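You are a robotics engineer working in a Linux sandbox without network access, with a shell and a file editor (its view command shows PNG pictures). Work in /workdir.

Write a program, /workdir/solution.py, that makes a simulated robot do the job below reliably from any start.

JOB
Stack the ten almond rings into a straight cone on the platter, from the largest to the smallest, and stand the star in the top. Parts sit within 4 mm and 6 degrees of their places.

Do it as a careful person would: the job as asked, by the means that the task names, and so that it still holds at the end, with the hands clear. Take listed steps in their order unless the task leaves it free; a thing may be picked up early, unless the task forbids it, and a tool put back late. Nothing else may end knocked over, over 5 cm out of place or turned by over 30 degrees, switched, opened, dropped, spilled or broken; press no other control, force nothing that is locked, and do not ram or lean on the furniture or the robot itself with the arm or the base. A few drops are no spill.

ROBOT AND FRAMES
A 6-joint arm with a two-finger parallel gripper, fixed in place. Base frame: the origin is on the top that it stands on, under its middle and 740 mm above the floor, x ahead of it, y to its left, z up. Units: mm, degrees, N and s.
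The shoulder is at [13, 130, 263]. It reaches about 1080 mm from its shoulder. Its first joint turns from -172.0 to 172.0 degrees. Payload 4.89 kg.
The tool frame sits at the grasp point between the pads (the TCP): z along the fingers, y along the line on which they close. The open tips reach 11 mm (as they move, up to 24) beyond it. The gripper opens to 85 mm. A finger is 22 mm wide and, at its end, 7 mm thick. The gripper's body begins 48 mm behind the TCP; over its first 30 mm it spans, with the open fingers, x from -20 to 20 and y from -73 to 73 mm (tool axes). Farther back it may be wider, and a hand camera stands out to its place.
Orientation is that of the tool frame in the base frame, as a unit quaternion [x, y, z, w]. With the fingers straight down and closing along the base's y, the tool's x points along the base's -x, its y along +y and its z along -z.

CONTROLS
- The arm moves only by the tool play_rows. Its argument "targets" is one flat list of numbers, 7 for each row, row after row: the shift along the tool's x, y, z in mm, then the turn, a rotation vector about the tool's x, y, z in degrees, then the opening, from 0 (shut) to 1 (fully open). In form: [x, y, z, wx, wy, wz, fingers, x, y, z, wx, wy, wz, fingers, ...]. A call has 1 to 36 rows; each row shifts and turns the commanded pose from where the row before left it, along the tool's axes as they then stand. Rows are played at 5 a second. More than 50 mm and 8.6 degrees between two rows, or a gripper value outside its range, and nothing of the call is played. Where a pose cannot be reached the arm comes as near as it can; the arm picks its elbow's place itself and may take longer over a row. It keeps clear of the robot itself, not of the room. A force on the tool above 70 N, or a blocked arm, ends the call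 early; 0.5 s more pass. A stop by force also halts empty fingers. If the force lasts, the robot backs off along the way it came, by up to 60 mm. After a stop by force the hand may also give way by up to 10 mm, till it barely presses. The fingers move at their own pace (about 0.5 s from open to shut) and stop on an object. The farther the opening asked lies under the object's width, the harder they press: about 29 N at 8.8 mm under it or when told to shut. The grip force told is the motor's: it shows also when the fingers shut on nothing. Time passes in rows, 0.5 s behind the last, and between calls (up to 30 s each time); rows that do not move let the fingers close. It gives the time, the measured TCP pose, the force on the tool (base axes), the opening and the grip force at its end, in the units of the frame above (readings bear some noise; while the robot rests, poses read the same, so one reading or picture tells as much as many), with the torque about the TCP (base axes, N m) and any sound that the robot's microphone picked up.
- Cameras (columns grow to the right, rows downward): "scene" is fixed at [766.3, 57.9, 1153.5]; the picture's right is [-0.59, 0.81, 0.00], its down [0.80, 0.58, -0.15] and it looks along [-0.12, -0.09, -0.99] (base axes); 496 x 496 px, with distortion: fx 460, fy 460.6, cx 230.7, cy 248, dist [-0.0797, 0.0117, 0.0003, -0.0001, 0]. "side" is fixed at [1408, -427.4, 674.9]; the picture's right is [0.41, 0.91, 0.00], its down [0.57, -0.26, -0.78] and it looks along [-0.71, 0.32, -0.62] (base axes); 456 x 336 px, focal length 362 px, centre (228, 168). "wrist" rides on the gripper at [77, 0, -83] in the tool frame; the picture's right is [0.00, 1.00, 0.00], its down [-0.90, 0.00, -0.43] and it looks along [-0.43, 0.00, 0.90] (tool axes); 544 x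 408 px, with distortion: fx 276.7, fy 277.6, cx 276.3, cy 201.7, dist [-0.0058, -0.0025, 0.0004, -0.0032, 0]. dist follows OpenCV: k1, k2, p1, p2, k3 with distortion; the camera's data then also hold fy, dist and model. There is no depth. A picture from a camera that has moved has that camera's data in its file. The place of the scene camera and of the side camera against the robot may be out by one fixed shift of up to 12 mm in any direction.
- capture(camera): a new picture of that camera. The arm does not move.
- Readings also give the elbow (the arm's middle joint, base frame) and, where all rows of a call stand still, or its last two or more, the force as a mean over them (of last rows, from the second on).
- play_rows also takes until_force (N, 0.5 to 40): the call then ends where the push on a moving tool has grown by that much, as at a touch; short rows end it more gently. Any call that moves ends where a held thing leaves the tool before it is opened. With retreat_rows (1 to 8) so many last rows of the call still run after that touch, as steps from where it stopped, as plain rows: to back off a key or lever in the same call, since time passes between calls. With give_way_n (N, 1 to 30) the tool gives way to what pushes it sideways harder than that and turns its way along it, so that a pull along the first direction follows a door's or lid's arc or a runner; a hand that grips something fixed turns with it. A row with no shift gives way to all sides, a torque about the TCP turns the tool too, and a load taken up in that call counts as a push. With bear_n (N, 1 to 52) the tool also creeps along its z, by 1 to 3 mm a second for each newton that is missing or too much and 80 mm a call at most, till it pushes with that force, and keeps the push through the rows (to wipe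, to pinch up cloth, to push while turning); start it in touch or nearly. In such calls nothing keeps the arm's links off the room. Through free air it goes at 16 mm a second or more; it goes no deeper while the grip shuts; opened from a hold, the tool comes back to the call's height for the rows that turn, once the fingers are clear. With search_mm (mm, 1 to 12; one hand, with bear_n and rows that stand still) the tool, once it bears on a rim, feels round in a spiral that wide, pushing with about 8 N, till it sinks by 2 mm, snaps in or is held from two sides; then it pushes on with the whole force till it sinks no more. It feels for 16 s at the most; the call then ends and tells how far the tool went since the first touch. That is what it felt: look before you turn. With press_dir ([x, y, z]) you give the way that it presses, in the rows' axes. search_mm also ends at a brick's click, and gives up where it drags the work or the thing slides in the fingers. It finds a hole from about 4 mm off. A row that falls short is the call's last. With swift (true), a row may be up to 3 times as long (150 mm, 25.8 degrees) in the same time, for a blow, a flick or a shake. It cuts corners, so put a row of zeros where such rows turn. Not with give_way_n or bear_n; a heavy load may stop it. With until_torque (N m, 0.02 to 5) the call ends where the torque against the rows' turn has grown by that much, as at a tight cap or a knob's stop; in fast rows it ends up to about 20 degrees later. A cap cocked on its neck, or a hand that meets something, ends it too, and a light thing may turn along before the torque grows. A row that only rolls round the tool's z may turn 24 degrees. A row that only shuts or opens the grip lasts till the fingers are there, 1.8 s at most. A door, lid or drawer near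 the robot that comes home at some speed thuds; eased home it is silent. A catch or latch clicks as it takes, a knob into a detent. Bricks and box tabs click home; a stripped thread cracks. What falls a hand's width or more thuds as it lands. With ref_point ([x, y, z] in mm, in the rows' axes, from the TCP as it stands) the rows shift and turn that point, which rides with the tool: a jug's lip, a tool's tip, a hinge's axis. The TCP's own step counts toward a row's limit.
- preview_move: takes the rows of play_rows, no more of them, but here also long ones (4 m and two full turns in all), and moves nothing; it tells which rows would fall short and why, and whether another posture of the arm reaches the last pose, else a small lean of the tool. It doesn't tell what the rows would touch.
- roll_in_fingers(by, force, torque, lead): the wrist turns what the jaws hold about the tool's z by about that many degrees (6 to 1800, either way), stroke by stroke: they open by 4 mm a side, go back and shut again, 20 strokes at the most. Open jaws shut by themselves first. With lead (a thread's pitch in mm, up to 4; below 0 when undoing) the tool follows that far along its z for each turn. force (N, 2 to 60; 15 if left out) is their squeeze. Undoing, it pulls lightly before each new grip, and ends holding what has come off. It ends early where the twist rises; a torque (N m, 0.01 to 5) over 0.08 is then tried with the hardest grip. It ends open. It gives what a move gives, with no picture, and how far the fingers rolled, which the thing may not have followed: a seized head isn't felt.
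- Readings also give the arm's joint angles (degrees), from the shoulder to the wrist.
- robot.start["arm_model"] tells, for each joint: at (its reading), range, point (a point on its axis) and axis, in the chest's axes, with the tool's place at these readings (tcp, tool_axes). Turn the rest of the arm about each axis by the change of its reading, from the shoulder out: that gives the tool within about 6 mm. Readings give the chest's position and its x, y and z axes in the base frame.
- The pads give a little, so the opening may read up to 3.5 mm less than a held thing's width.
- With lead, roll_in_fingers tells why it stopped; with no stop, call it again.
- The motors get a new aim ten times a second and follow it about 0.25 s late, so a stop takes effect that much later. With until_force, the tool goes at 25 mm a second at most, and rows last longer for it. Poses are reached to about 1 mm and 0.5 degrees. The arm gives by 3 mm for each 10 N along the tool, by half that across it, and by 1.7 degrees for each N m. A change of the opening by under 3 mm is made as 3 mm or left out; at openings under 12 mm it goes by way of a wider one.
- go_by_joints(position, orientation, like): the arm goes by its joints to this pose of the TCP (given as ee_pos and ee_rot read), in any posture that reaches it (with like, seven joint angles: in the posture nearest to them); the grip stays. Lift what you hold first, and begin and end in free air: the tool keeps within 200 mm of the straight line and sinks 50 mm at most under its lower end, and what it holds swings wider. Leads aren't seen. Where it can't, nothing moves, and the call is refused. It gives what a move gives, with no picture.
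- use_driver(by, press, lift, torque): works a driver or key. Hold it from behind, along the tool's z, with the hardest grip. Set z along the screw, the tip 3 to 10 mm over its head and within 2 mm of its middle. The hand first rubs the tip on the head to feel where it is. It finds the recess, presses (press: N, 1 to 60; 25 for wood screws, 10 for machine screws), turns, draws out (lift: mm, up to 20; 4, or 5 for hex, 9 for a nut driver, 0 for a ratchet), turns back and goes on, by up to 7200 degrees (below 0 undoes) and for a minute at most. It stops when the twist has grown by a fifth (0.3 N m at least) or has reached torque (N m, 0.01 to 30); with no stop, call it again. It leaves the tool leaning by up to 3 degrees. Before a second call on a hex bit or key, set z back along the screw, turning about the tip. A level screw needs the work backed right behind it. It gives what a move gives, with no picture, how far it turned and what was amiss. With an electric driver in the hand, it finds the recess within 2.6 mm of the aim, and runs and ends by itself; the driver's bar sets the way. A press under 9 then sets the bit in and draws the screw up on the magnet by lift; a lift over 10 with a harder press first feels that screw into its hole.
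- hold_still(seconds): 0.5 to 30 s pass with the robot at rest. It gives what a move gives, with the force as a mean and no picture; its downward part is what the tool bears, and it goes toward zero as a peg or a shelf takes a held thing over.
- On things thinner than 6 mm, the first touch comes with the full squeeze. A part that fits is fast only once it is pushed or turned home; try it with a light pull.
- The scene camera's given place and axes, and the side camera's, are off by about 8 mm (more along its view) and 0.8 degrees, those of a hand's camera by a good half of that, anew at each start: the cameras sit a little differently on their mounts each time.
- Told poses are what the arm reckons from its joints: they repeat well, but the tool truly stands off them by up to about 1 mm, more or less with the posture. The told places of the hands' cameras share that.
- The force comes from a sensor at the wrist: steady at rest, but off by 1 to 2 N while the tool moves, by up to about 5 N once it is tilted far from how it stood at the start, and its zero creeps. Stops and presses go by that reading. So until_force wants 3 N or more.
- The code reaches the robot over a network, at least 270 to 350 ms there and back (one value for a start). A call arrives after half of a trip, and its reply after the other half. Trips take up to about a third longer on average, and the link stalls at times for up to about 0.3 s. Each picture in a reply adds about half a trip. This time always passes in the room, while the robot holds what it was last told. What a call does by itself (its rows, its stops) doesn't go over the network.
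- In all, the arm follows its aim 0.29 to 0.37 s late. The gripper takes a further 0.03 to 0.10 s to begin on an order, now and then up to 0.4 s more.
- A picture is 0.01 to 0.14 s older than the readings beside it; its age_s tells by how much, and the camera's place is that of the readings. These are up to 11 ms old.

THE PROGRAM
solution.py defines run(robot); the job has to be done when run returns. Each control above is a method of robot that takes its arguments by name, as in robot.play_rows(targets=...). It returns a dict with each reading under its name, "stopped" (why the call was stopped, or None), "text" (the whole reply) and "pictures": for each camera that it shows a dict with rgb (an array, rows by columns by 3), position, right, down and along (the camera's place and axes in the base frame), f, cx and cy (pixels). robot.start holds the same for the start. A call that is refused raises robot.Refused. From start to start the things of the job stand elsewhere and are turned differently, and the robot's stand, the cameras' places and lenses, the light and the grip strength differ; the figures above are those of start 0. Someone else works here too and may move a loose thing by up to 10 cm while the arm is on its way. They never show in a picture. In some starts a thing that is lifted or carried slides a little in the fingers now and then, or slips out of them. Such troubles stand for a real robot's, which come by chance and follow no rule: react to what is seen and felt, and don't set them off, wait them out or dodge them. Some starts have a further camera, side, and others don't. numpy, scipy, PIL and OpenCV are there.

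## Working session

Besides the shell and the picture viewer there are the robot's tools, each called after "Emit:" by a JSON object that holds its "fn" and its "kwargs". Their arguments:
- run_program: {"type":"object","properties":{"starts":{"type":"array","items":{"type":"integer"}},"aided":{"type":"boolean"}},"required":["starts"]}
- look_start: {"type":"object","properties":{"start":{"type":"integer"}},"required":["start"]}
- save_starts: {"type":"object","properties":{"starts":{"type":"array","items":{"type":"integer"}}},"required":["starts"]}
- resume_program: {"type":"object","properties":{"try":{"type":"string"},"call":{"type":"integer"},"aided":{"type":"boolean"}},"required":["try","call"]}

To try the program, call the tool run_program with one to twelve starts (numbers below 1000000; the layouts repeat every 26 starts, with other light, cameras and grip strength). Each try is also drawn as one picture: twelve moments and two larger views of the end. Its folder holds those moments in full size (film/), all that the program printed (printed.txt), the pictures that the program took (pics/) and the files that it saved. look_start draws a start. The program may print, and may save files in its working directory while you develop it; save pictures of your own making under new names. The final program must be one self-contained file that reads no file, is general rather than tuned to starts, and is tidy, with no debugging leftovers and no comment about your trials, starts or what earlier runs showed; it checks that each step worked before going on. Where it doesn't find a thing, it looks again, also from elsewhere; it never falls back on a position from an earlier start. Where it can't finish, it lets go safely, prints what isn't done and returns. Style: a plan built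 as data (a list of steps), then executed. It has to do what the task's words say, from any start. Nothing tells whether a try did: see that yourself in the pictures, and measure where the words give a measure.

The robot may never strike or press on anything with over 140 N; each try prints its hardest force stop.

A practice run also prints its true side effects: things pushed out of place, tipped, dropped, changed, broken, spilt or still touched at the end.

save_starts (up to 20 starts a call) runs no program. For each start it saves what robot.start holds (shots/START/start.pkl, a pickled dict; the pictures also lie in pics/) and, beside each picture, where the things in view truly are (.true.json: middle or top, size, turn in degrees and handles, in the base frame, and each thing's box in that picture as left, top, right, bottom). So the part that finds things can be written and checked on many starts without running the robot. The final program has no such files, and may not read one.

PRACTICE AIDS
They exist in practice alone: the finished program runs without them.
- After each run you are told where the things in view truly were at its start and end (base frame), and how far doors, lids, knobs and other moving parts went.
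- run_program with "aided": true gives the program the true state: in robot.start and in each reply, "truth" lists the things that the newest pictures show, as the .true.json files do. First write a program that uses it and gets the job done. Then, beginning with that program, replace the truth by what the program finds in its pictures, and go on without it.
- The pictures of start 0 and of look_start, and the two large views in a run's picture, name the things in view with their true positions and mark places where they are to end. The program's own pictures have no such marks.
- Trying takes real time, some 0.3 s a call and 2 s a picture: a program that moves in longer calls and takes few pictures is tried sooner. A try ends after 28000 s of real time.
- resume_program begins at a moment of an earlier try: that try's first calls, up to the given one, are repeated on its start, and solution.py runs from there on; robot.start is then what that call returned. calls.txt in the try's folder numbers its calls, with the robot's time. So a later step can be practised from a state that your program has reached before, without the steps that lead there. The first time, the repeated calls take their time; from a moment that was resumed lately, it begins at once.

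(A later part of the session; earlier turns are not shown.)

Emit:
{"fn": "run_program", "kwargs": {"starts": [342,524,576,394,272,363,364,365,366,367]}}

```text
start 342: the program ran to its end; ended at 581 s after 295 calls; force stops 0; side effects: none; picture: runs/036_start342/film.png
truly, at the start (base frame, mm): red rimmed platter middle [402.0, -374.0, 7.0], turned 2.0 degrees; almond ring middle [400.0, -725.0, 10.0], turned 90.0 degrees; almond ring middle [391.0, -29.0, 10.0], turned 132.0 degrees; almond ring middle [564.0, -167.0, 10.0], turned 169.0 degrees; almond ring middle [390.0, -568.0, 10.0], turned -159.0 degrees; almond ring middle [400.0, -186.0, 10.0], turned -117.0 degrees; almond ring middle [605.0, -589.0, 10.0], turned 105.0 degrees; almond ring middle [535.0, -34.0, 10.0], turned -43.0 degrees; almond ring middle [550.0, -817.0, 9.0], turned 41.0 degrees; almond ring middle [536.0, -695.0, 10.0], turned -177.0 degrees; almond ring middle [391.0, -29.0, 10.0], turned 68.0 degrees; star topper middle [587.0, 58.0, 37.0], turned -150.0 degrees; leaflet middle [164.0, -356.0, 133.0], turned 87.0 degrees; sweet bun middle [-257.0, -409.0, 286.0]; chocolate cookie middle [-244.0, -429.0, 119.0], turned 84.0 degrees; sweet bun middle [-272.0, -283.0, 284.0]
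truly, at the end (base frame, mm): red rimmed platter middle [402.0, -374.0, 7.0], turned 2.0 degrees; almond ring middle [402.0, -375.0, 14.0], turned 103.0 degrees; almond ring middle [403.0, -374.0, 27.0], turned 163.0 degrees; almond ring middle [402.0, -374.0, 40.0], turned 139.0 degrees; almond ring middle [403.0, -375.0, 53.0], turned -159.0 degrees; almond ring middle [402.0, -374.0, 66.0], turned -132.0 degrees; almond ring middle [402.0, -374.0, 79.0], turned 135.0 degrees; almond ring middle [402.0, -374.0, 92.0], turned -103.0 degrees; almond ring middle [403.0, -375.0, 105.0], turned 44.0 degrees; almond ring middle [403.0, -374.0, 118.0], turned -176.0 degrees; almond ring middle [402.0, -373.0, 131.0], turned 129.0 degrees; star topper middle [402.0, -374.0, 159.0], turned 141.0 degrees; leaflet middle [164.0, -356.0, 133.0], turned 87.0 degrees; lined cookie sheet middle [472.0, -95.0, 7.0], turned 95.0 degrees
295 The cone is stacked and the star stands in its top.

start 524: the program ran to its end; ended at 738 s after 363 calls; force stops 0; side effects: none; picture: runs/036_start524/film.png
truly, at the start (base frame, mm): red rimmed platter middle [402.0, -374.0, 7.0], turned 2.0 degrees; almond ring middle [400.0, -725.0, 10.0], turned 90.0 degrees; almond ring middle [391.0, -29.0, 10.0], turned 132.0 degrees; almond ring middle [564.0, -167.0, 10.0], turned 169.0 degrees; almond ring middle [390.0, -568.0, 10.0], turned -159.0 degrees; almond ring middle [400.0, -186.0, 10.0], turned -117.0 degrees; almond ring middle [605.0, -589.0, 10.0], turned 105.0 degrees; almond ring middle [535.0, -34.0, 10.0], turned -43.0 degrees; almond ring middle [550.0, -817.0, 9.0], turned 41.0 degrees; almond ring middle [536.0, -695.0, 10.0], turned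 -177.0 degrees; almond ring middle [391.0, -29.0, 10.0], turned 68.0 degrees; star topper middle [587.0, 58.0, 37.0], turned -150.0 degrees; leaflet middle [164.0, -356.0, 133.0], turned 87.0 degrees; sweet bun middle [-257.0, -409.0, 286.0]; chocolate cookie middle [-244.0, -429.0, 119.0], turned 84.0 degrees; cherry cookie middle [-250.0, -340.0, 119.0], turned 102.0 degrees
truly, at the end (base frame, mm): red rimmed platter middle [402.0, -374.0, 7.0], turned 2.0 degrees; almond ring middle [402.0, -373.0, 14.0], turned 104.0 degrees; almond ring middle [403.0, -374.0, 27.0], turned 162.0 degrees; almond ring middle [402.0, -374.0, 40.0], turned 139.0 degrees; almond ring middle [403.0, -375.0, 53.0], turned -158.0 degrees; almond ring middle [402.0, -374.0, 66.0], turned -147.0 degrees; almond ring middle [402.0, -374.0, 79.0], turned 134.0 degrees; almond ring middle [403.0, -373.0, 92.0], turned -102.0 degrees; almond ring middle [403.0, -374.0, 105.0], turned -34.0 degrees; almond ring middle [402.0, -373.0, 118.0], turned -177.0 degrees; almond ring middle [402.0, -374.0, 131.0], turned 52.0 degrees; star topper middle [403.0, -374.0, 159.0], turned 150.0 degrees; leaflet middle [164.0, -356.0, 133.0], turned 87.0 degrees; lined cookie sheet middle [472.0, -95.0, 7.0], turned 95.0 degrees
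202 stack the 72 mm ring: stopped in row 5: the held thing left the tool; the commanded pose is now the measured one
238 stack the 72 mm ring: the fingers found nothing
363 The cone is stacked and the star stands in its top.

start 576: the program ran to its end; ended at 715 s after 366 calls; force stops 0; side effects: none; picture: runs/036_start576/film.png
truly, at the start (base frame, mm): red rimmed platter middle [402.0, -374.0, 7.0], turned 2.0 degrees; almond ring middle [400.0, -725.0, 10.0], turned 90.0 degrees; almond ring middle [391.0, -29.0, 10.0], turned 132.0 degrees; almond ring middle [564.0, -167.0, 10.0], turned 169.0 degrees; almond ring middle [390.0, -568.0, 10.0], turned -159.0 degrees; almond ring middle [400.0, -186.0, 10.0], turned -117.0 degrees; almond ring middle [605.0, -589.0, 10.0], turned 105.0 degrees; almond ring middle [535.0, -34.0, 10.0], turned -43.0 degrees; almond ring middle [550.0, -817.0, 9.0], turned 41.0 degrees; almond ring middle [536.0, -695.0, 10.0], turned -177.0 degrees; almond ring middle [391.0, -29.0, 10.0], turned 68.0 degrees; star topper middle [587.0, 58.0, 37.0], turned -150.0 degrees; leaflet middle [164.0, -356.0, 133.0], turned 87.0 degrees; chocolate cookie middle [-244.0, -429.0, 119.0], turned 84.0 degrees
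truly, at the end (base frame, mm): red rimmed platter middle [402.0, -374.0, 7.0], turned 2.0 degrees; almond ring middle [403.0, -374.0, 14.0], turned 105.0 degrees; almond ring middle [403.0, -374.0, 27.0], turned 162.0 degrees; almond ring middle [402.0, -374.0, 40.0], turned 139.0 degrees; almond ring middle [403.0, -374.0, 53.0], turned -159.0 degrees; almond ring middle [403.0, -373.0, 66.0], turned -147.0 degrees; almond ring middle [403.0, -375.0, 79.0], turned 134.0 degrees; almond ring middle [402.0, -373.0, 92.0], turned -103.0 degrees; almond ring middle [402.0, -375.0, 105.0], turned -15.0 degrees; almond ring middle [403.0, -374.0, 118.0], turned -176.0 degrees; almond ring middle [402.0, -373.0, 131.0], turned 53.0 degrees; star topper middle [403.0, -374.0, 159.0], turned 150.0 degrees; leaflet middle [164.0, -356.0, 133.0], turned 87.0 degrees; lined cookie sheet middle [472.0, -95.0, 7.0], turned 95.0 degrees
199 stack the 72 mm ring: stopped in row 1: the held thing left the tool; the commanded pose is now the measured one
237 stack the 72 mm ring: the fingers found nothing
366 The cone is stacked and the star stands in its top.

start 394: the program ran to its end; ended at 656 s after 337 calls; force stops 0; side effects: none; picture: runs/036_start394/film.png
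truly, at the start (base frame, mm): red rimmed platter middle [402.0, -374.0, 7.0], turned 2.0 degrees; almond ring middle [400.0, -725.0, 10.0], turned 90.0 degrees; almond ring middle [391.0, -29.0, 10.0], turned 132.0 degrees; almond ring middle [564.0, -167.0, 10.0], turned 169.0 degrees; almond ring middle [390.0, -568.0, 10.0], turned -159.0 degrees; almond ring middle [400.0, -186.0, 10.0], turned -117.0 degrees; almond ring middle [605.0, -589.0, 10.0], turned 105.0 degrees; almond ring middle [535.0, -34.0, 10.0], turned -43.0 degrees; almond ring middle [550.0, -818.0, 9.0], turned 41.0 degrees; almond ring middle [536.0, -695.0, 10.0], turned -177.0 degrees; almond ring middle [391.0, -29.0, 10.0], turned 68.0 degrees; star topper middle [587.0, 58.0, 37.0], turned -150.0 degrees; leaflet middle [164.0, -356.0, 133.0], turned 87.0 degrees
truly, at the end (base frame, mm): red rimmed platter middle [402.0, -374.0, 7.0], turned 2.0 degrees; almond ring middle [402.0, -375.0, 14.0], turned 105.0 degrees; almond ring middle [403.0, -375.0, 27.0], turned 163.0 degrees; almond ring middle [402.0, -375.0, 40.0], turned 139.0 degrees; almond ring middle [402.0, -376.0, 53.0], turned -158.0 degrees; almond ring middle [401.0, -375.0, 66.0], turned -146.0 degrees; almond ring middle [402.0, -375.0, 79.0], turned 134.0 degrees; almond ring middle [402.0, -375.0, 92.0], turned -101.0 degrees; almond ring middle [403.0, -374.0, 105.0], turned 44.0 degrees; almond ring middle [404.0, -375.0, 118.0], turned -177.0 degrees; almond ring middle [404.0, -375.0, 131.0], turned 4.0 degrees; star topper middle [403.0, -374.0, 159.0], turned 150.0 degrees; leaflet middle [164.0, -356.0, 133.0], turned 87.0 degrees; lined cookie sheet middle [472.0, -95.0, 7.0], turned 95.0 degrees
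249 stack the 52 mm ring: stopped in row 2: the held thing left the tool; the commanded pose is now the measured one
337 The cone is stacked and the star stands in its top.

start 272: the program ran to its end; ended at 756 s after 382 calls; force stops 0; side effects: none; picture: runs/036_start272/film.png
truly, at the start (base frame, mm): red rimmed platter middle [599.0, -3.0, 7.0], turned 45.0 degrees; almond ring middle [336.0, -230.0, 10.0], turned 45.0 degrees; almond ring middle [845.0, 266.0, 10.0], turned 78.0 degrees; almond ring middle [834.0, 45.0, 10.0], turned 115.0 degrees; almond ring middle [440.0, -112.0, 10.0], turned 156.0 degrees; almond ring middle [723.0, 167.0, 10.0], turned -171.0 degrees; almond ring middle [548.0, -193.0, 10.0], turned -47.0 degrees; almond ring middle [925.0, 146.0, 10.0], turned -97.0 degrees; almond ring middle [412.0, -431.0, 10.0], turned 53.0 degrees; almond ring middle [336.0, -230.0, 10.0], turned -19.0 degrees; almond ring middle [845.0, 266.0, 10.0], turned 14.0 degrees; star topper middle [1105.0, 190.0, 19.0], turned 155.0 degrees; lined cookie sheet middle [438.0, -233.0, 7.0], turned 45.0 degrees
truly, at the end (base frame, mm): red rimmed platter middle [599.0, -3.0, 7.0], turned 45.0 degrees; almond ring middle [599.0, -4.0, 14.0], turned 60.0 degrees; almond ring middle [599.0, -4.0, 27.0], turned 63.0 degrees; almond ring middle [599.0, -5.0, 40.0], turned 115.0 degrees; almond ring middle [598.0, -4.0, 53.0], turned -172.0 degrees; almond ring middle [599.0, -3.0, 66.0], turned -112.0 degrees; almond ring middle [599.0, -3.0, 79.0], turned -32.0 degrees; almond ring middle [601.0, -4.0, 92.0], turned -110.0 degrees; almond ring middle [599.0, -3.0, 105.0], turned 38.0 degrees; almond ring middle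 [598.0, -3.0, 118.0], turned 27.0 degrees; almond ring middle [598.0, -4.0, 131.0], turned -16.0 degrees; star topper middle [598.0, -3.0, 159.0], turned 135.0 degrees; leaflet middle [500.0, 267.0, 133.0], turned 41.0 degrees; lined cookie sheet middle [438.0, -233.0, 7.0], turned 45.0 degrees
103 stack the 112 mm ring: a finger came down on something
226 stack the 72 mm ring: stopped in row 2: the held thing left the tool; the commanded pose is now the measured one
382 The cone is stacked and the star stands in its top.

start 363: the program ran to its end; ended at 590 s after 303 calls; force stops 0; side effects: none; picture: runs/036_start363/film.png
truly, at the start (base frame, mm): red rimmed platter middle [528.0, -65.0, 7.0], turned 134.0 degrees; almond ring middle [760.0, -336.0, 10.0], turned 135.0 degrees; almond ring middle [247.0, 140.0, 10.0], turned 176.0 degrees; almond ring middle [467.0, 160.0, 10.0], turned -147.0 degrees; almond ring middle [642.0, -232.0, 10.0], turned -114.0 degrees; almond ring middle [362.0, 33.0, 10.0], turned -73.0 degrees; almond ring middle [726.0, -124.0, 10.0], turned 51.0 degrees; almond ring middle [354.0, 236.0, 10.0], turned 1.0 degrees; almond ring middle [937.0, -173.0, 10.0], turned -58.0 degrees; almond ring middle [760.0, -336.0, 10.0], turned 71.0 degrees; almond ring middle [247.0, 140.0, 10.0], turned 112.0 degrees; star topper middle [347.0, 319.0, 37.0], turned 139.0 degrees; lined cookie sheet middle [351.0, 149.0, 7.0], turned 139.0 degrees
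truly, at the end (base frame, mm): red rimmed platter middle [528.0, -65.0, 7.0], turned 134.0 degrees; almond ring middle [531.0, -66.0, 14.0], turned 151.0 degrees; almond ring middle [529.0, -65.0, 27.0], turned 85.0 degrees; almond ring middle [528.0, -66.0, 40.0], turned 168.0 degrees; almond ring middle [528.0, -66.0, 53.0], turned -100.0 degrees; almond ring middle [529.0, -66.0, 66.0], turned -88.0 degrees; almond ring middle [529.0, -67.0, 79.0], turned 38.0 degrees; almond ring middle [529.0, -67.0, 92.0], turned -30.0 degrees; almond ring middle [530.0, -66.0, 105.0], turned -43.0 degrees; almond ring middle [530.0, -66.0, 118.0], turned 86.0 degrees; almond ring middle [529.0, -66.0, 131.0], turned 127.0 degrees; star topper middle [529.0, -67.0, 159.0], turned 75.0 degrees; leaflet middle [350.0, -258.0, 133.0], turned 135.0 degrees; lined cookie sheet middle [351.0, 149.0, 7.0], turned 139.0 degrees
303 The cone is stacked and the star stands in its top.

start 364: the program ran to its end; ended at 596 s after 320 calls; force stops 0; side effects: none; picture: runs/036_start364/film.png
truly, at the start (base frame, mm): red rimmed platter middle [534.0, -135.0, 7.0], turned 142.0 degrees; almond ring middle [760.0, -407.0, 10.0], turned 135.0 degrees; almond ring middle [257.0, 80.0, 10.0], turned 174.0 degrees; almond ring middle [477.0, 95.0, 10.0], turned -149.0 degrees; almond ring middle [642.0, -303.0, 10.0], turned -114.0 degrees; almond ring middle [369.0, -30.0, 10.0], turned -75.0 degrees; almond ring middle [793.0, -117.0, 10.0], turned 167.0 degrees; almond ring middle [366.0, 174.0, 10.0], turned -1.0 degrees; almond ring middle [970.0, -298.0, 10.0], turned 92.0 degrees; almond ring middle [760.0, -407.0, 10.0], turned 71.0 degrees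; almond ring middle [257.0, 80.0, 10.0], turned 110.0 degrees; star topper middle [470.0, 237.0, 33.0], turned 132.0 degrees; lined cookie sheet middle [361.0, 86.0, 7.0], turned 137.0 degrees
truly, at the end (base frame, mm): red rimmed platter middle [534.0, -135.0, 7.0], turned 142.0 degrees; almond ring middle [536.0, -136.0, 14.0], turned 151.0 degrees; almond ring middle [535.0, -136.0, 27.0], turned -142.0 degrees; almond ring middle [535.0, -134.0, 40.0], turned -180.0 degrees; almond ring middle [535.0, -135.0, 53.0], turned -129.0 degrees; almond ring middle [534.0, -136.0, 66.0], turned -104.0 degrees; almond ring middle [535.0, -136.0, 79.0], turned -163.0 degrees; almond ring middle [535.0, -135.0, 92.0], turned -61.0 degrees; almond ring middle [535.0, -135.0, 105.0], turned 75.0 degrees; almond ring middle [535.0, -135.0, 118.0], turned 74.0 degrees; almond ring middle [532.0, -136.0, 131.0], turned 155.0 degrees; star topper middle [534.0, -135.0, 159.0], turned 90.0 degrees; leaflet middle [368.0, -348.0, 133.0], turned 133.0 degrees; lined cookie sheet middle [361.0, 86.0, 7.0], turned 137.0 degrees
truly, parts that move: brown carton left wall turns from 90 (shut) to 0 (open) degrees: 2 at the start, 2 to 2 on the way, 2 at the end
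82 stack the 122 mm ring: a finger came down on something
320 The cone is stacked and the star stands in its top.

start 365: the program ran to its end; ended at 635 s after 342 calls; force stops 0; side effects: none; picture: runs/036_start365/film.png
truly, at the start (base frame, mm): red rimmed platter middle [647.0, -32.0, 7.0], turned 135.0 degrees; almond ring middle [866.0, -301.0, 10.0], turned 135.0 degrees; almond ring middle [377.0, 189.0, 10.0], turned 172.0 degrees; almond ring middle [615.0, 184.0, 10.0], turned -50.0 degrees; almond ring middle [768.0, -170.0, 10.0], turned 22.0 degrees; almond ring middle [504.0, 77.0, 10.0], turned 55.0 degrees; almond ring middle [918.0, -28.0, 10.0], turned -8.0 degrees; almond ring middle [490.0, 278.0, 10.0], turned -3.0 degrees; almond ring middle [1078.0, -201.0, 10.0], turned 126.0 degrees; almond ring middle [866.0, -301.0, 10.0], turned 71.0 degrees; almond ring middle [377.0, 189.0, 10.0], turned 108.0 degrees; star topper middle [383.0, 413.0, 13.0], turned -143.0 degrees; lined cookie sheet middle [481.0, 191.0, 7.0], turned 135.0 degrees; leaflet middle [438.0, -187.0, 133.0], turned 134.0 degrees
truly, at the end (base frame, mm): red rimmed platter middle [647.0, -32.0, 7.0], turned 135.0 degrees; almond ring middle [648.0, -32.0, 14.0], turned 150.0 degrees; almond ring middle [647.0, -31.0, 27.0], turned 142.0 degrees; almond ring middle [648.0, -32.0, 40.0], turned -81.0 degrees; almond ring middle [648.0, -32.0, 53.0], turned 23.0 degrees; almond ring middle [648.0, -32.0, 66.0], turned 40.0 degrees; almond ring middle [648.0, -33.0, 79.0], turned 23.0 degrees; almond ring middle [648.0, -32.0, 92.0], turned -63.0 degrees; almond ring middle [647.0, -32.0, 105.0], turned 139.0 degrees; almond ring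 middle [647.0, -33.0, 118.0], turned 89.0 degrees; almond ring middle [647.0, -33.0, 131.0], turned 138.0 degrees; star topper middle [647.0, -34.0, 159.0], turned 163.0 degrees; leaflet middle [438.0, -187.0, 133.0], turned 134.0 degrees; lined cookie sheet middle [481.0, 191.0, 7.0], turned 135.0 degrees
63 stack the 132 mm ring: stopped in row 5: the held thing left the tool; the commanded pose is now the measured one
342 The cone is stacked and the star stands in its top.

start 366: the program ran to its end; ended at 940 s after 471 calls; force stops 0; side effects: none; picture: runs/036_start366/film.png
truly, at the start (base frame, mm): red rimmed platter middle [544.0, 2.0, 7.0], turned 135.0 degrees; almond ring middle [733.0, -290.0, 10.0], turned 134.0 degrees; almond ring middle [258.0, 223.0, 10.0], turned 169.0 degrees; almond ring middle [479.0, 217.0, 10.0], turned -154.0 degrees; almond ring middle [673.0, -129.0, 10.0], turned -69.0 degrees; almond ring middle [360.0, 103.0, 10.0], turned -80.0 degrees; almond ring middle [788.0, -41.0, 10.0], turned 38.0 degrees; almond ring middle [376.0, 306.0, 10.0], turned -6.0 degrees; almond ring middle [871.0, -128.0, 10.0], turned 34.0 degrees; almond ring middle [733.0, -290.0, 10.0], turned 70.0 degrees; almond ring middle [258.0, 223.0, 10.0], turned 105.0 degrees; star topper middle [281.0, 447.0, 13.0], turned -137.0 degrees; leaflet middle [350.0, -187.0, 133.0], turned 135.0 degrees; lined cookie sheet middle [738.0, -187.0, 7.0], turned 134.0 degrees; lined cookie sheet middle [362.0, 220.0, 7.0], turned 132.0 degrees
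truly, at the end (base frame, mm): red rimmed platter middle [544.0, 2.0, 7.0], turned 135.0 degrees; almond ring middle [543.0, 3.0, 14.0], turned 148.0 degrees; almond ring middle [546.0, 3.0, 27.0], turned -160.0 degrees; almond ring middle [544.0, 2.0, 40.0], turned -169.0 degrees; almond ring middle [546.0, 3.0, 53.0], turned -69.0 degrees; almond ring middle [544.0, 4.0, 66.0], turned -126.0 degrees; almond ring middle [545.0, 3.0, 79.0], turned 39.0 degrees; almond ring middle [545.0, 3.0, 92.0], turned -51.0 degrees; almond ring middle [545.0, 3.0, 105.0], turned 1.0 degrees; almond ring middle [545.0, 4.0, 118.0], turned 38.0 degrees; almond ring middle [543.0, 3.0, 131.0], turned 62.0 degrees; star topper middle [544.0, 2.0, 159.0], turned -15.0 degrees; leaflet middle [350.0, -187.0, 133.0], turned 135.0 degrees; lined cookie sheet middle [362.0, 220.0, 7.0], turned 132.0 degrees
255 stack the 52 mm ring: it has been moved
334 stand the star in the top: the star is not straight in the top
388 stand the star in the top: the 52 mm ring had left its place
471 The cone is stacked and the star stands in its top.

start 367: the program ran to its end; ended at 541 s after 293 calls; force stops 0; side effects: none; picture: runs/036_start367/film.png
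truly, at the start (base frame, mm): red rimmed platter middle [526.0, -8.0, 7.0], turned 40.0 degrees; almond ring middle [760.0, -265.0, 10.0], turned 135.0 degrees; almond ring middle [257.0, 209.0, 10.0], turned 175.0 degrees; almond ring middle [477.0, 227.0, 10.0], turned -148.0 degrees; almond ring middle [642.0, -161.0, 10.0], turned -114.0 degrees; almond ring middle [370.0, 101.0, 10.0], turned -74.0 degrees; almond ring middle [795.0, -61.0, 10.0], turned 169.0 degrees; almond ring middle [365.0, 304.0, 10.0], turned 0.0 degrees; almond ring middle [943.0, -99.0, 9.0], turned 104.0 degrees; almond ring middle [760.0, -265.0, 10.0], turned 71.0 degrees; almond ring middle [257.0, 209.0, 10.0], turned 111.0 degrees; star topper middle [390.0, 453.0, 33.0], turned -45.0 degrees; lined cookie sheet middle [360.0, 217.0, 7.0], turned 138.0 degrees
truly, at the end (base frame, mm): red rimmed platter middle [526.0, -8.0, 7.0], turned 40.0 degrees; almond ring middle [526.0, -9.0, 14.0], turned 150.0 degrees; almond ring middle [526.0, -9.0, 27.0], turned -156.0 degrees; almond ring middle [526.0, -9.0, 40.0], turned -178.0 degrees; almond ring middle [526.0, -9.0, 53.0], turned -99.0 degrees; almond ring middle [525.0, -10.0, 66.0], turned -103.0 degrees; almond ring middle [525.0, -9.0, 79.0], turned -175.0 degrees; almond ring middle [528.0, -8.0, 92.0], turned -46.0 degrees; almond ring middle [527.0, -8.0, 105.0], turned 88.0 degrees; almond ring middle [527.0, -8.0, 118.0], turned 28.0 degrees; almond ring middle [526.0, -8.0, 131.0], turned 112.0 degrees; star topper middle [525.0, -9.0, 159.0], turned -105.0 degrees; leaflet middle [384.0, -222.0, 133.0], turned 136.0 degrees; lined cookie sheet middle [360.0, 217.0, 7.0], turned 138.0 degrees
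293 The cone is stacked and the star stands in its top.
```

```bash
cd /workdir; ls; cat w/build.sh; wc -l w/parts/*; ls runs | tail -15
```

```text
__pycache__
pics
runs
shots
solution.py
start0
w
#!/bin/bash
cd /workdir
if [ "$1" = final ]; then cat w/parts/*.py | grep -v '# DBG$' > solution.py; else cat w/parts/*.py w/harness.py $1 > solution.py; fi
python3 -m py_compile solution.py && wc -l solution.py
  149 w/parts/00_head.py
  152 w/parts/10_view.py
  386 w/parts/20_find.py
  151 w/parts/30_room.py
  166 w/parts/40_arm.py
  104 w/parts/50_grasp.py
  558 w/parts/60_job.py
 1666 total
034_start328
034_start341
034_start342
034_start345
034_start347
036_start272
036_start342
036_start363
036_start364
036_start365
036_start366
036_start367
036_start394
036_start524
036_start576
```

```bash
cd /workdir; cat w/parts/00_head.py w/parts/10_view.py
```

```text
"""Stack ten almond rings into a cone on the platter and stand the star in its top.

The hand camera, calibrated on the platter's red band, finds the parts and measures each one
just before it is gripped, in the fingers, and after it is set down.
Lengths are in mm, angles in degrees, and places in the robot's base frame.
"""
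import itertools
from collections import namedtuple
from contextlib import suppress

import cv2
import numpy as np
from scipy.ndimage import gaussian_filter, gaussian_filter1d
from scipy.optimize import least_squares, minimize
from scipy.spatial.transform import Rotation

# The parts.
DIAMETERS = list(range(142, 51, -10))
WALL, RING_HEIGHT = 15.0, 13.0
SHEET_TOP, RING_REST = 4.0, 10.5
PLATTER_RADIUS, PLATTER_FLOOR, PLATTER_RIM = 95.0, 8.0, 15.0
RIM_RADIUS, BAND_RADIUS, BAND_HEIGHT = 96.5, 89.3, 12.4
CARD_WIDTH, CARD_HEIGHT = 420.0, 265.0
CARD_FRONT, CARD_TOP = -96.0, 55.0
CARD_CORNERS = ((-CARD_WIDTH / 2, CARD_FRONT, 0), (CARD_WIDTH / 2, CARD_FRONT, 0),
                (CARD_WIDTH / 2, CARD_TOP, CARD_HEIGHT), (-CARD_WIDTH / 2, CARD_TOP, CARD_HEIGHT))
TABLE_LENGTH, TABLE_FRONT, PLATTER_FORWARD = 1200.0, -400.0, 135.0
RACK_SIDES, RACK_FRONT, FREE_BESIDE = (-160.0, 270.0), 410.0, 275.0
PEG_RADIUS, PEG_LENGTH = 9.5, 12.0
COLLAR_RADIUS, COLLAR_MIDDLE, COLLAR_TOP = 17.0, 16.3, 20.7
STAR_MIDDLE, STAR_RADIUS, STAR_NOTCH, STAR_THICKNESS = 43.5, 21.0, 9.4, 4.3
BEVEL = 0.6
TOPPER = "topper"

# The robot.
SHOULDER, BASE_PLATE = np.array([60.0, 0.0, 263.0]), np.array([150.0, 185.0, 110.0])
SWIVELS, LEAST_LEANS, SPANS = (-103, 20, 28, 70, 118), (-45, -45, -15, -14, 4), (161.0, 812.0)
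UPPER_ARM, FOREARM, WRIST_LINK, WRIST_OFFSET, TOOL_LENGTH = 425.0, 392.0, 100.0, 134.0, 242.1
CAMERA, SIGHT_SLANT = np.array([77.0, 0.0, -83.0]), 16.0
FULL_OPENING, FINGER_WIDTH = 85.0, 22.0
OWN_MARGIN, ARM_MARGIN, TRAVEL_MARGIN, ELBOW_ROOM = 32.0, 25.0, 15.0, 5.0

# The way of working.
TABLE_PLACES = ((500, 0), (550, -50), (550, 50), (850, 0))
SEARCH_PLACES = ((370, 0), (370, 180), (0, 0), (640, 0), (640, 180), (400, -50), (400, -130), (400, 50), (400, 130))
SCAN_REACH = 380.0
CARD_SIGHTS = (((-120, 560, 15), (-50, 520, 20), (20, 600, 5), (80, 520, 15), (140, 560, 15)),
               ((150, 620, 20), (90, 640, 5), (30, 560, 20), (-30, 640, 10), (-90, 580, 20), (-150, 620, 10)))
CLOSE_SIGHTS = ((130, 240, 15), (70, 330, 35), (20, 420, 0), (-20, 220, 10), (-70, 300, 35), (-130, 280, 5))
SHIFT_SLACK, RING_SLACK, TOPPER_SLACK = (10, 10, 0, 0, 0, 0), (6, 6, 2, 2, 2, 0), (4, 4, 4, 6, 6, 6)
SEATING_LEANS, MOVING_LEANS = (0, 5, 10, 15, 20), (0, 7, 14, 21, 28, 35, 42, 50)
SQUEEZE, SQUEEZE_SPAN, FIRMER = 13.0, 3.5, 4.0
SEATED, NUDGED, ASTRAY, GROOVE_DOUBT, LEVEL = 2.2, 2.8, 3.4, 1.2, 5.0
CONE_CHECKS = (112, 82, 52, TOPPER)
ATTEMPTS = 8

UP = np.array([0.0, 0.0, 1.0])

Pose = namedtuple("Pose", "p R")


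class Trouble(Exception):
    """A step did not go as it should."""


class NoWay(Trouble):
    """The arm has no free way to where it should go."""


BAD_FITS = (ArithmeticError, LookupError, ValueError, cv2.error)


# ---------------------------------------------------------------- geometry

def unit(v):
    return v / np.linalg.norm(v, axis=-1, keepdims=True)


def turn(axis, degrees):
    return Rotation.from_rotvec(np.radians(degrees) * np.asarray(axis, float)).as_matrix()


def heading(degrees):
    a = np.radians(degrees)
    return np.stack([np.cos(a), np.sin(a), np.zeros_like(a)], -1)


def bearing(v):
    return float(np.degrees(np.arctan2(v[1], v[0])))


def angle_between(a, b):
    return float(np.degrees(np.arctan2(np.linalg.norm(np.cross(a, b)), a @ b)))


def swing(a, b):
    """The shortest turn that takes direction a to direction b."""
    axis = np.cross(a, b)
    size = np.linalg.norm(axis)
    return np.eye(3) if size < 1e-9 else turn(axis / size, angle_between(a, b))


def tilt_of(pose):
    return angle_between(pose.R[:, 2], UP)


def apart(a, b):
    """Horizontal distance."""
    return float(np.hypot(a[0] - b[0], a[1] - b[1]))


def at_height(p, z):
    return np.array([p[0], p[1], z], float)


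def compose(a, b):
    return Pose(a.p + a.R @ b.p, a.R @ b.R)


def inverse(a):
    return Pose(-a.R.T @ a.p, a.R.T)


def shifted(pose, by):
    return Pose(pose.p + by, pose.R)


def raised(pose, by):
    return shifted(pose, by * UP)


def nudged(pose, by, frame):
    """The pose turned about a frame's origin by the rotation vector by[3:] and shifted by by[:3], in its axes."""
    return compose(compose(frame, Pose(by[:3], turn(by[3:], 1))), compose(inverse(frame), pose))


def hand_axes(yaw, pitch=0.0):
    """Fingers down with the camera behind them as seen along yaw; pitch leans them towards it."""
    return turn(UP, yaw) @ np.diag([-1.0, 1.0, -1.0]) @ turn([0, 1, 0], pitch)


def tip_reach(opening):
    """How far the fingertips stand beyond the TCP at this opening."""
    return np.sqrt(57.15 ** 2 - (opening / 2 - 5.7) ** 2) - 33.0


def box_corners(xs, ys, zs):
    return np.array(list(itertools.product(xs, ys, zs)), float)


# ---------------------------------------------------------------- pictures

class View:
    """A picture, its camera, and colour ratios that do not change with light and shade.

    Its contrast is the share of the ratios' usual steps that is left where much of it is blown out.
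    """

    def __init__(self, picture):
        self.lens = picture
        self.rgb = cv2.GaussianBlur(np.asarray(picture["rgb"], np.float32), (0, 0), 0.7)
        logs = np.log(self.rgb + 6.0)
        self.warm = logs[..., 0] - logs[..., 2]
        self.red = logs[..., 0] - logs[..., 1]
        self.yellow = logs[..., 1] - logs[..., 2]
        self.light = logs.mean(-1)
        damped = np.log(self.rgb + 0.35 * np.percentile(self.rgb[..., 0], 80))
        self.crust = damped[..., 0] - damped[..., 2]
        self.shade = -cv2.morphologyEx(self.light, cv2.MORPH_OPEN, np.ones((5, 5)))
        axes = np.array([picture["right"], picture["down"], picture["along"]], float).T
        self.told = Pose(np.array(picture["position"], float), Rotation.from_matrix(axes).as_matrix())
        self.pose = self.told
        self.hand = None
        self.clear = np.ones(self.warm.shape, np.float32)
        self.contrast = max(0.3, 1 - 2 * (self.rgb[..., 0] > 252).mean())

    def correct(self, fix):
        """Apply the hand camera's mounting error: a shift and a turn in its own axes."""
        self.pose = compose(self.told, Pose(fix[:3], turn(fix[3:], 1)))

    def mask_hand(self, hand, opening):
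        """Leave out the part of a hand camera's picture that the fingers fill."""
        self.hand = hand
        half, tip = opening / 2, tip_reach(opening)
        for side in (-1, 1):
            pad = box_corners((-12, 12), (side * (half - 1.5), side * (half + 9)), (tip + 1.5, tip - 40))
            back = box_corners((-12, 12), (side * (half + 17),), (tip - 18, tip - 40))
            knuckle = box_corners((-19, 19), (side * (half - 1.5), side * (half + 26)), (tip - 38,))
            root = box_corners((-21, 21), (0, side * 76), (-66,))
            for part in (np.vstack([pad, back]), np.vstack([knuckle, root])):
                pixels = self.project(hand.p + part @ hand.R.T)
                cv2.fillConvexPoly(self.clear, cv2.convexHull(np.round(pixels).astype(np.int32)), 0.0)

    def project(self, points):
        local = (points - self.pose.p) @ self.pose.R
        depth = np.maximum(local[..., 2], 1e-3)
        x, y = np.clip(local[..., 0] / depth, -3, 3), np.clip(local[..., 1] / depth, -3, 3)
        k1, k2, p1, p2, k3 = self.lens.get("dist", np.zeros(5))
        r2 = np.minimum(x * x + y * y, 2.0)
        radial = 1 + r2 * (k1 + r2 * (k2 + r2 * k3))
        u = x * radial + 2 * p1 * x * y + p2 * (r2 + 2 * x * x)
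        v = y * radial + 2 * p2 * x * y + p1 * (r2 + 2 * y * y)
        f = self.lens["f"]
        return np.stack([f * u + self.lens["cx"], self.lens.get("fy", f) * v + self.lens["cy"]], -1)

    def on_plane(self, pixels, z):
        """Where the rays through these pixels meet the level plane at height z."""
        f = self.lens["f"]
        matrix = np.array([[f, 0, self.lens["cx"]], [0, self.lens.get("fy", f), self.lens["cy"]], [0, 0, 1]])
        pixels = np.asarray(pixels, float).reshape(-1, 1, 2)
        flat = cv2.undistortPoints(pixels, matrix, np.array(self.lens.get("dist", np.zeros(5)), float))[:, 0]
        rays = np.column_stack([flat, np.ones(len(flat))]) @ self.pose.R.T
        return self.pose.p + rays * ((z - self.pose.p[2]) / np.minimum(rays[:, 2], -1e-3))[:, None]

    def sample(self, image, pixels):
        grid = np.ascontiguousarray(pixels.reshape((-1, 1, 2) if pixels.ndim == 2 else pixels.shape), np.float32)
        values = cv2.remap(image, grid, None, cv2.INTER_LINEAR, borderMode=cv2.BORDER_CONSTANT)
        return values.reshape(pixels.shape[:-1] + image.shape[2:])

    def sees(self, pixels):
        return self.sample(self.clear, pixels) > 0.99

    def pixels_per_mm(self, point):
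        return self.lens["f"] / max((point - self.pose.p) @ self.pose.R[:, 2], 1.0)


class Plan:
    """A picture redrawn as seen from straight above, on a square grid at height z."""

    def __init__(self, view, middle, reach, z, step):
        ticks = np.arange(-reach, reach + step / 2, step)
        x, y = np.meshgrid(middle[0] + ticks, middle[1] + ticks)
        self.points = np.stack([x, y, np.full_like(x, z)], -1)
        self.view, self.step = view, step
        self.pixels = view.project(self.points)
        self.seen = view.sees(self.pixels).astype(np.float32)

    def circle_means(self, image, radius, width, sectors):
        """For each cell, the image's mean on each sector of a circle round it (NaN if unseen)."""
        size = int((radius + width) / self.step) + 2
        x, y = np.meshgrid(*[np.arange(-size, size + 1) * self.step] * 2)
        band = np.clip((width / 2 - abs(np.hypot(x, y) - radius)) / self.step + 0.5, 0, 1)
        sector = np.floor(np.arctan2(y, x) / (2 * np.pi) * sectors) % sectors
        values = self.view.sample(image, self.pixels) * self.seen
        means = []
        for k in range(sectors):
            kernel = (band * (sector == k)).astype(np.float32)
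            kernel /= kernel.sum()
            total, share = (cv2.filter2D(m, -1, kernel, borderType=cv2.BORDER_CONSTANT) for m in (values, self.seen))
            means.append(np.where(share > 0.6, total / np.maximum(share, 0.6), np.nan))
        return np.array(means)

    def peaks(self, score, least, spacing):
        """The score's local maxima above least, as (score, place), best first."""
        score = score.astype(np.float32)
        size = 2 * int(spacing / self.step) + 1
        top = (score >= cv2.dilate(score, np.ones((size, size), np.uint8))) & (score > least)
        return sorted(zip(score[top].tolist(), self.points[top]), key=lambda peak: -peak[0])


Trace = namedtuple("Trace", "view index pixels normals tried")


def trace(view, image, points, along, inward, reach, least, ridge=0.0):
    """Look across a model's outline, up to reach mm, for a rise of the image towards its inside.

    With ridge (a width in mm) it looks for a bright line instead.
    """
    pixels = view.project(points)
    tangents = view.project(points + 0.5 * along) - pixels
    normals = unit(tangents[:, ::-1] * [1, -1] + 1e-9)
    normals *= np.sign(((view.project(points + 0.5 * inward) - pixels) * normals).sum(1))[:, None]
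    scale = view.pixels_per_mm(points.mean(0))
    span = max(reach * scale, 1.5)
    blur = max(ridge * scale / 3, 0.8)
    steps = np.arange(-span - 3 * blur, span + 3 * blur + 0.25, 0.5)
    lines = pixels[:, None] + steps[:, None] * normals[:, None]
    profile = view.sample(image, lines)
    if ridge:
        response = (gaussian_filter1d(profile, 2 * blur, mode="nearest")
                    - gaussian_filter1d(profile, 5 * blur, mode="nearest"))
    else:
        response = gaussian_filter1d(profile, 2 * blur, order=1, mode="nearest") * 7 * blur
    best = np.argmax(response * (abs(steps) <= span) * (1 - 0.4 * (steps / span) ** 2), 1).clip(1, len(steps) - 2)
    rows = np.arange(len(points))
    before, peak, after = (response[rows, best + k] for k in (-1, 0, 1))
    offset = steps[best] + 0.25 * ((before - after) / np.minimum(before - 2 * peak + after, -1e-6)).clip(-2, 2)
    tried = view.sees(lines)[:, abs(steps) <= span + 1].all(1)
    found = np.flatnonzero(tried & (peak > least * view.contrast) & (abs(offset) < span))
    return Trace(view, found, (pixels + offset[:, None] * normals)[found], normals[found], int(tried.sum()))


def misses(found, points):
    """By how many pixels the model's points miss the traced outline."""
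    return ((found.view.project(points[found.index]) - found.pixels) * found.normals).sum(1)


def softened(errors, scale=0.7):
    """Residuals whose squares make a Cauchy loss, so that stray edges count for little."""
    return np.sign(errors) * scale * np.sqrt(np.log1p((errors / scale) ** 2))
```

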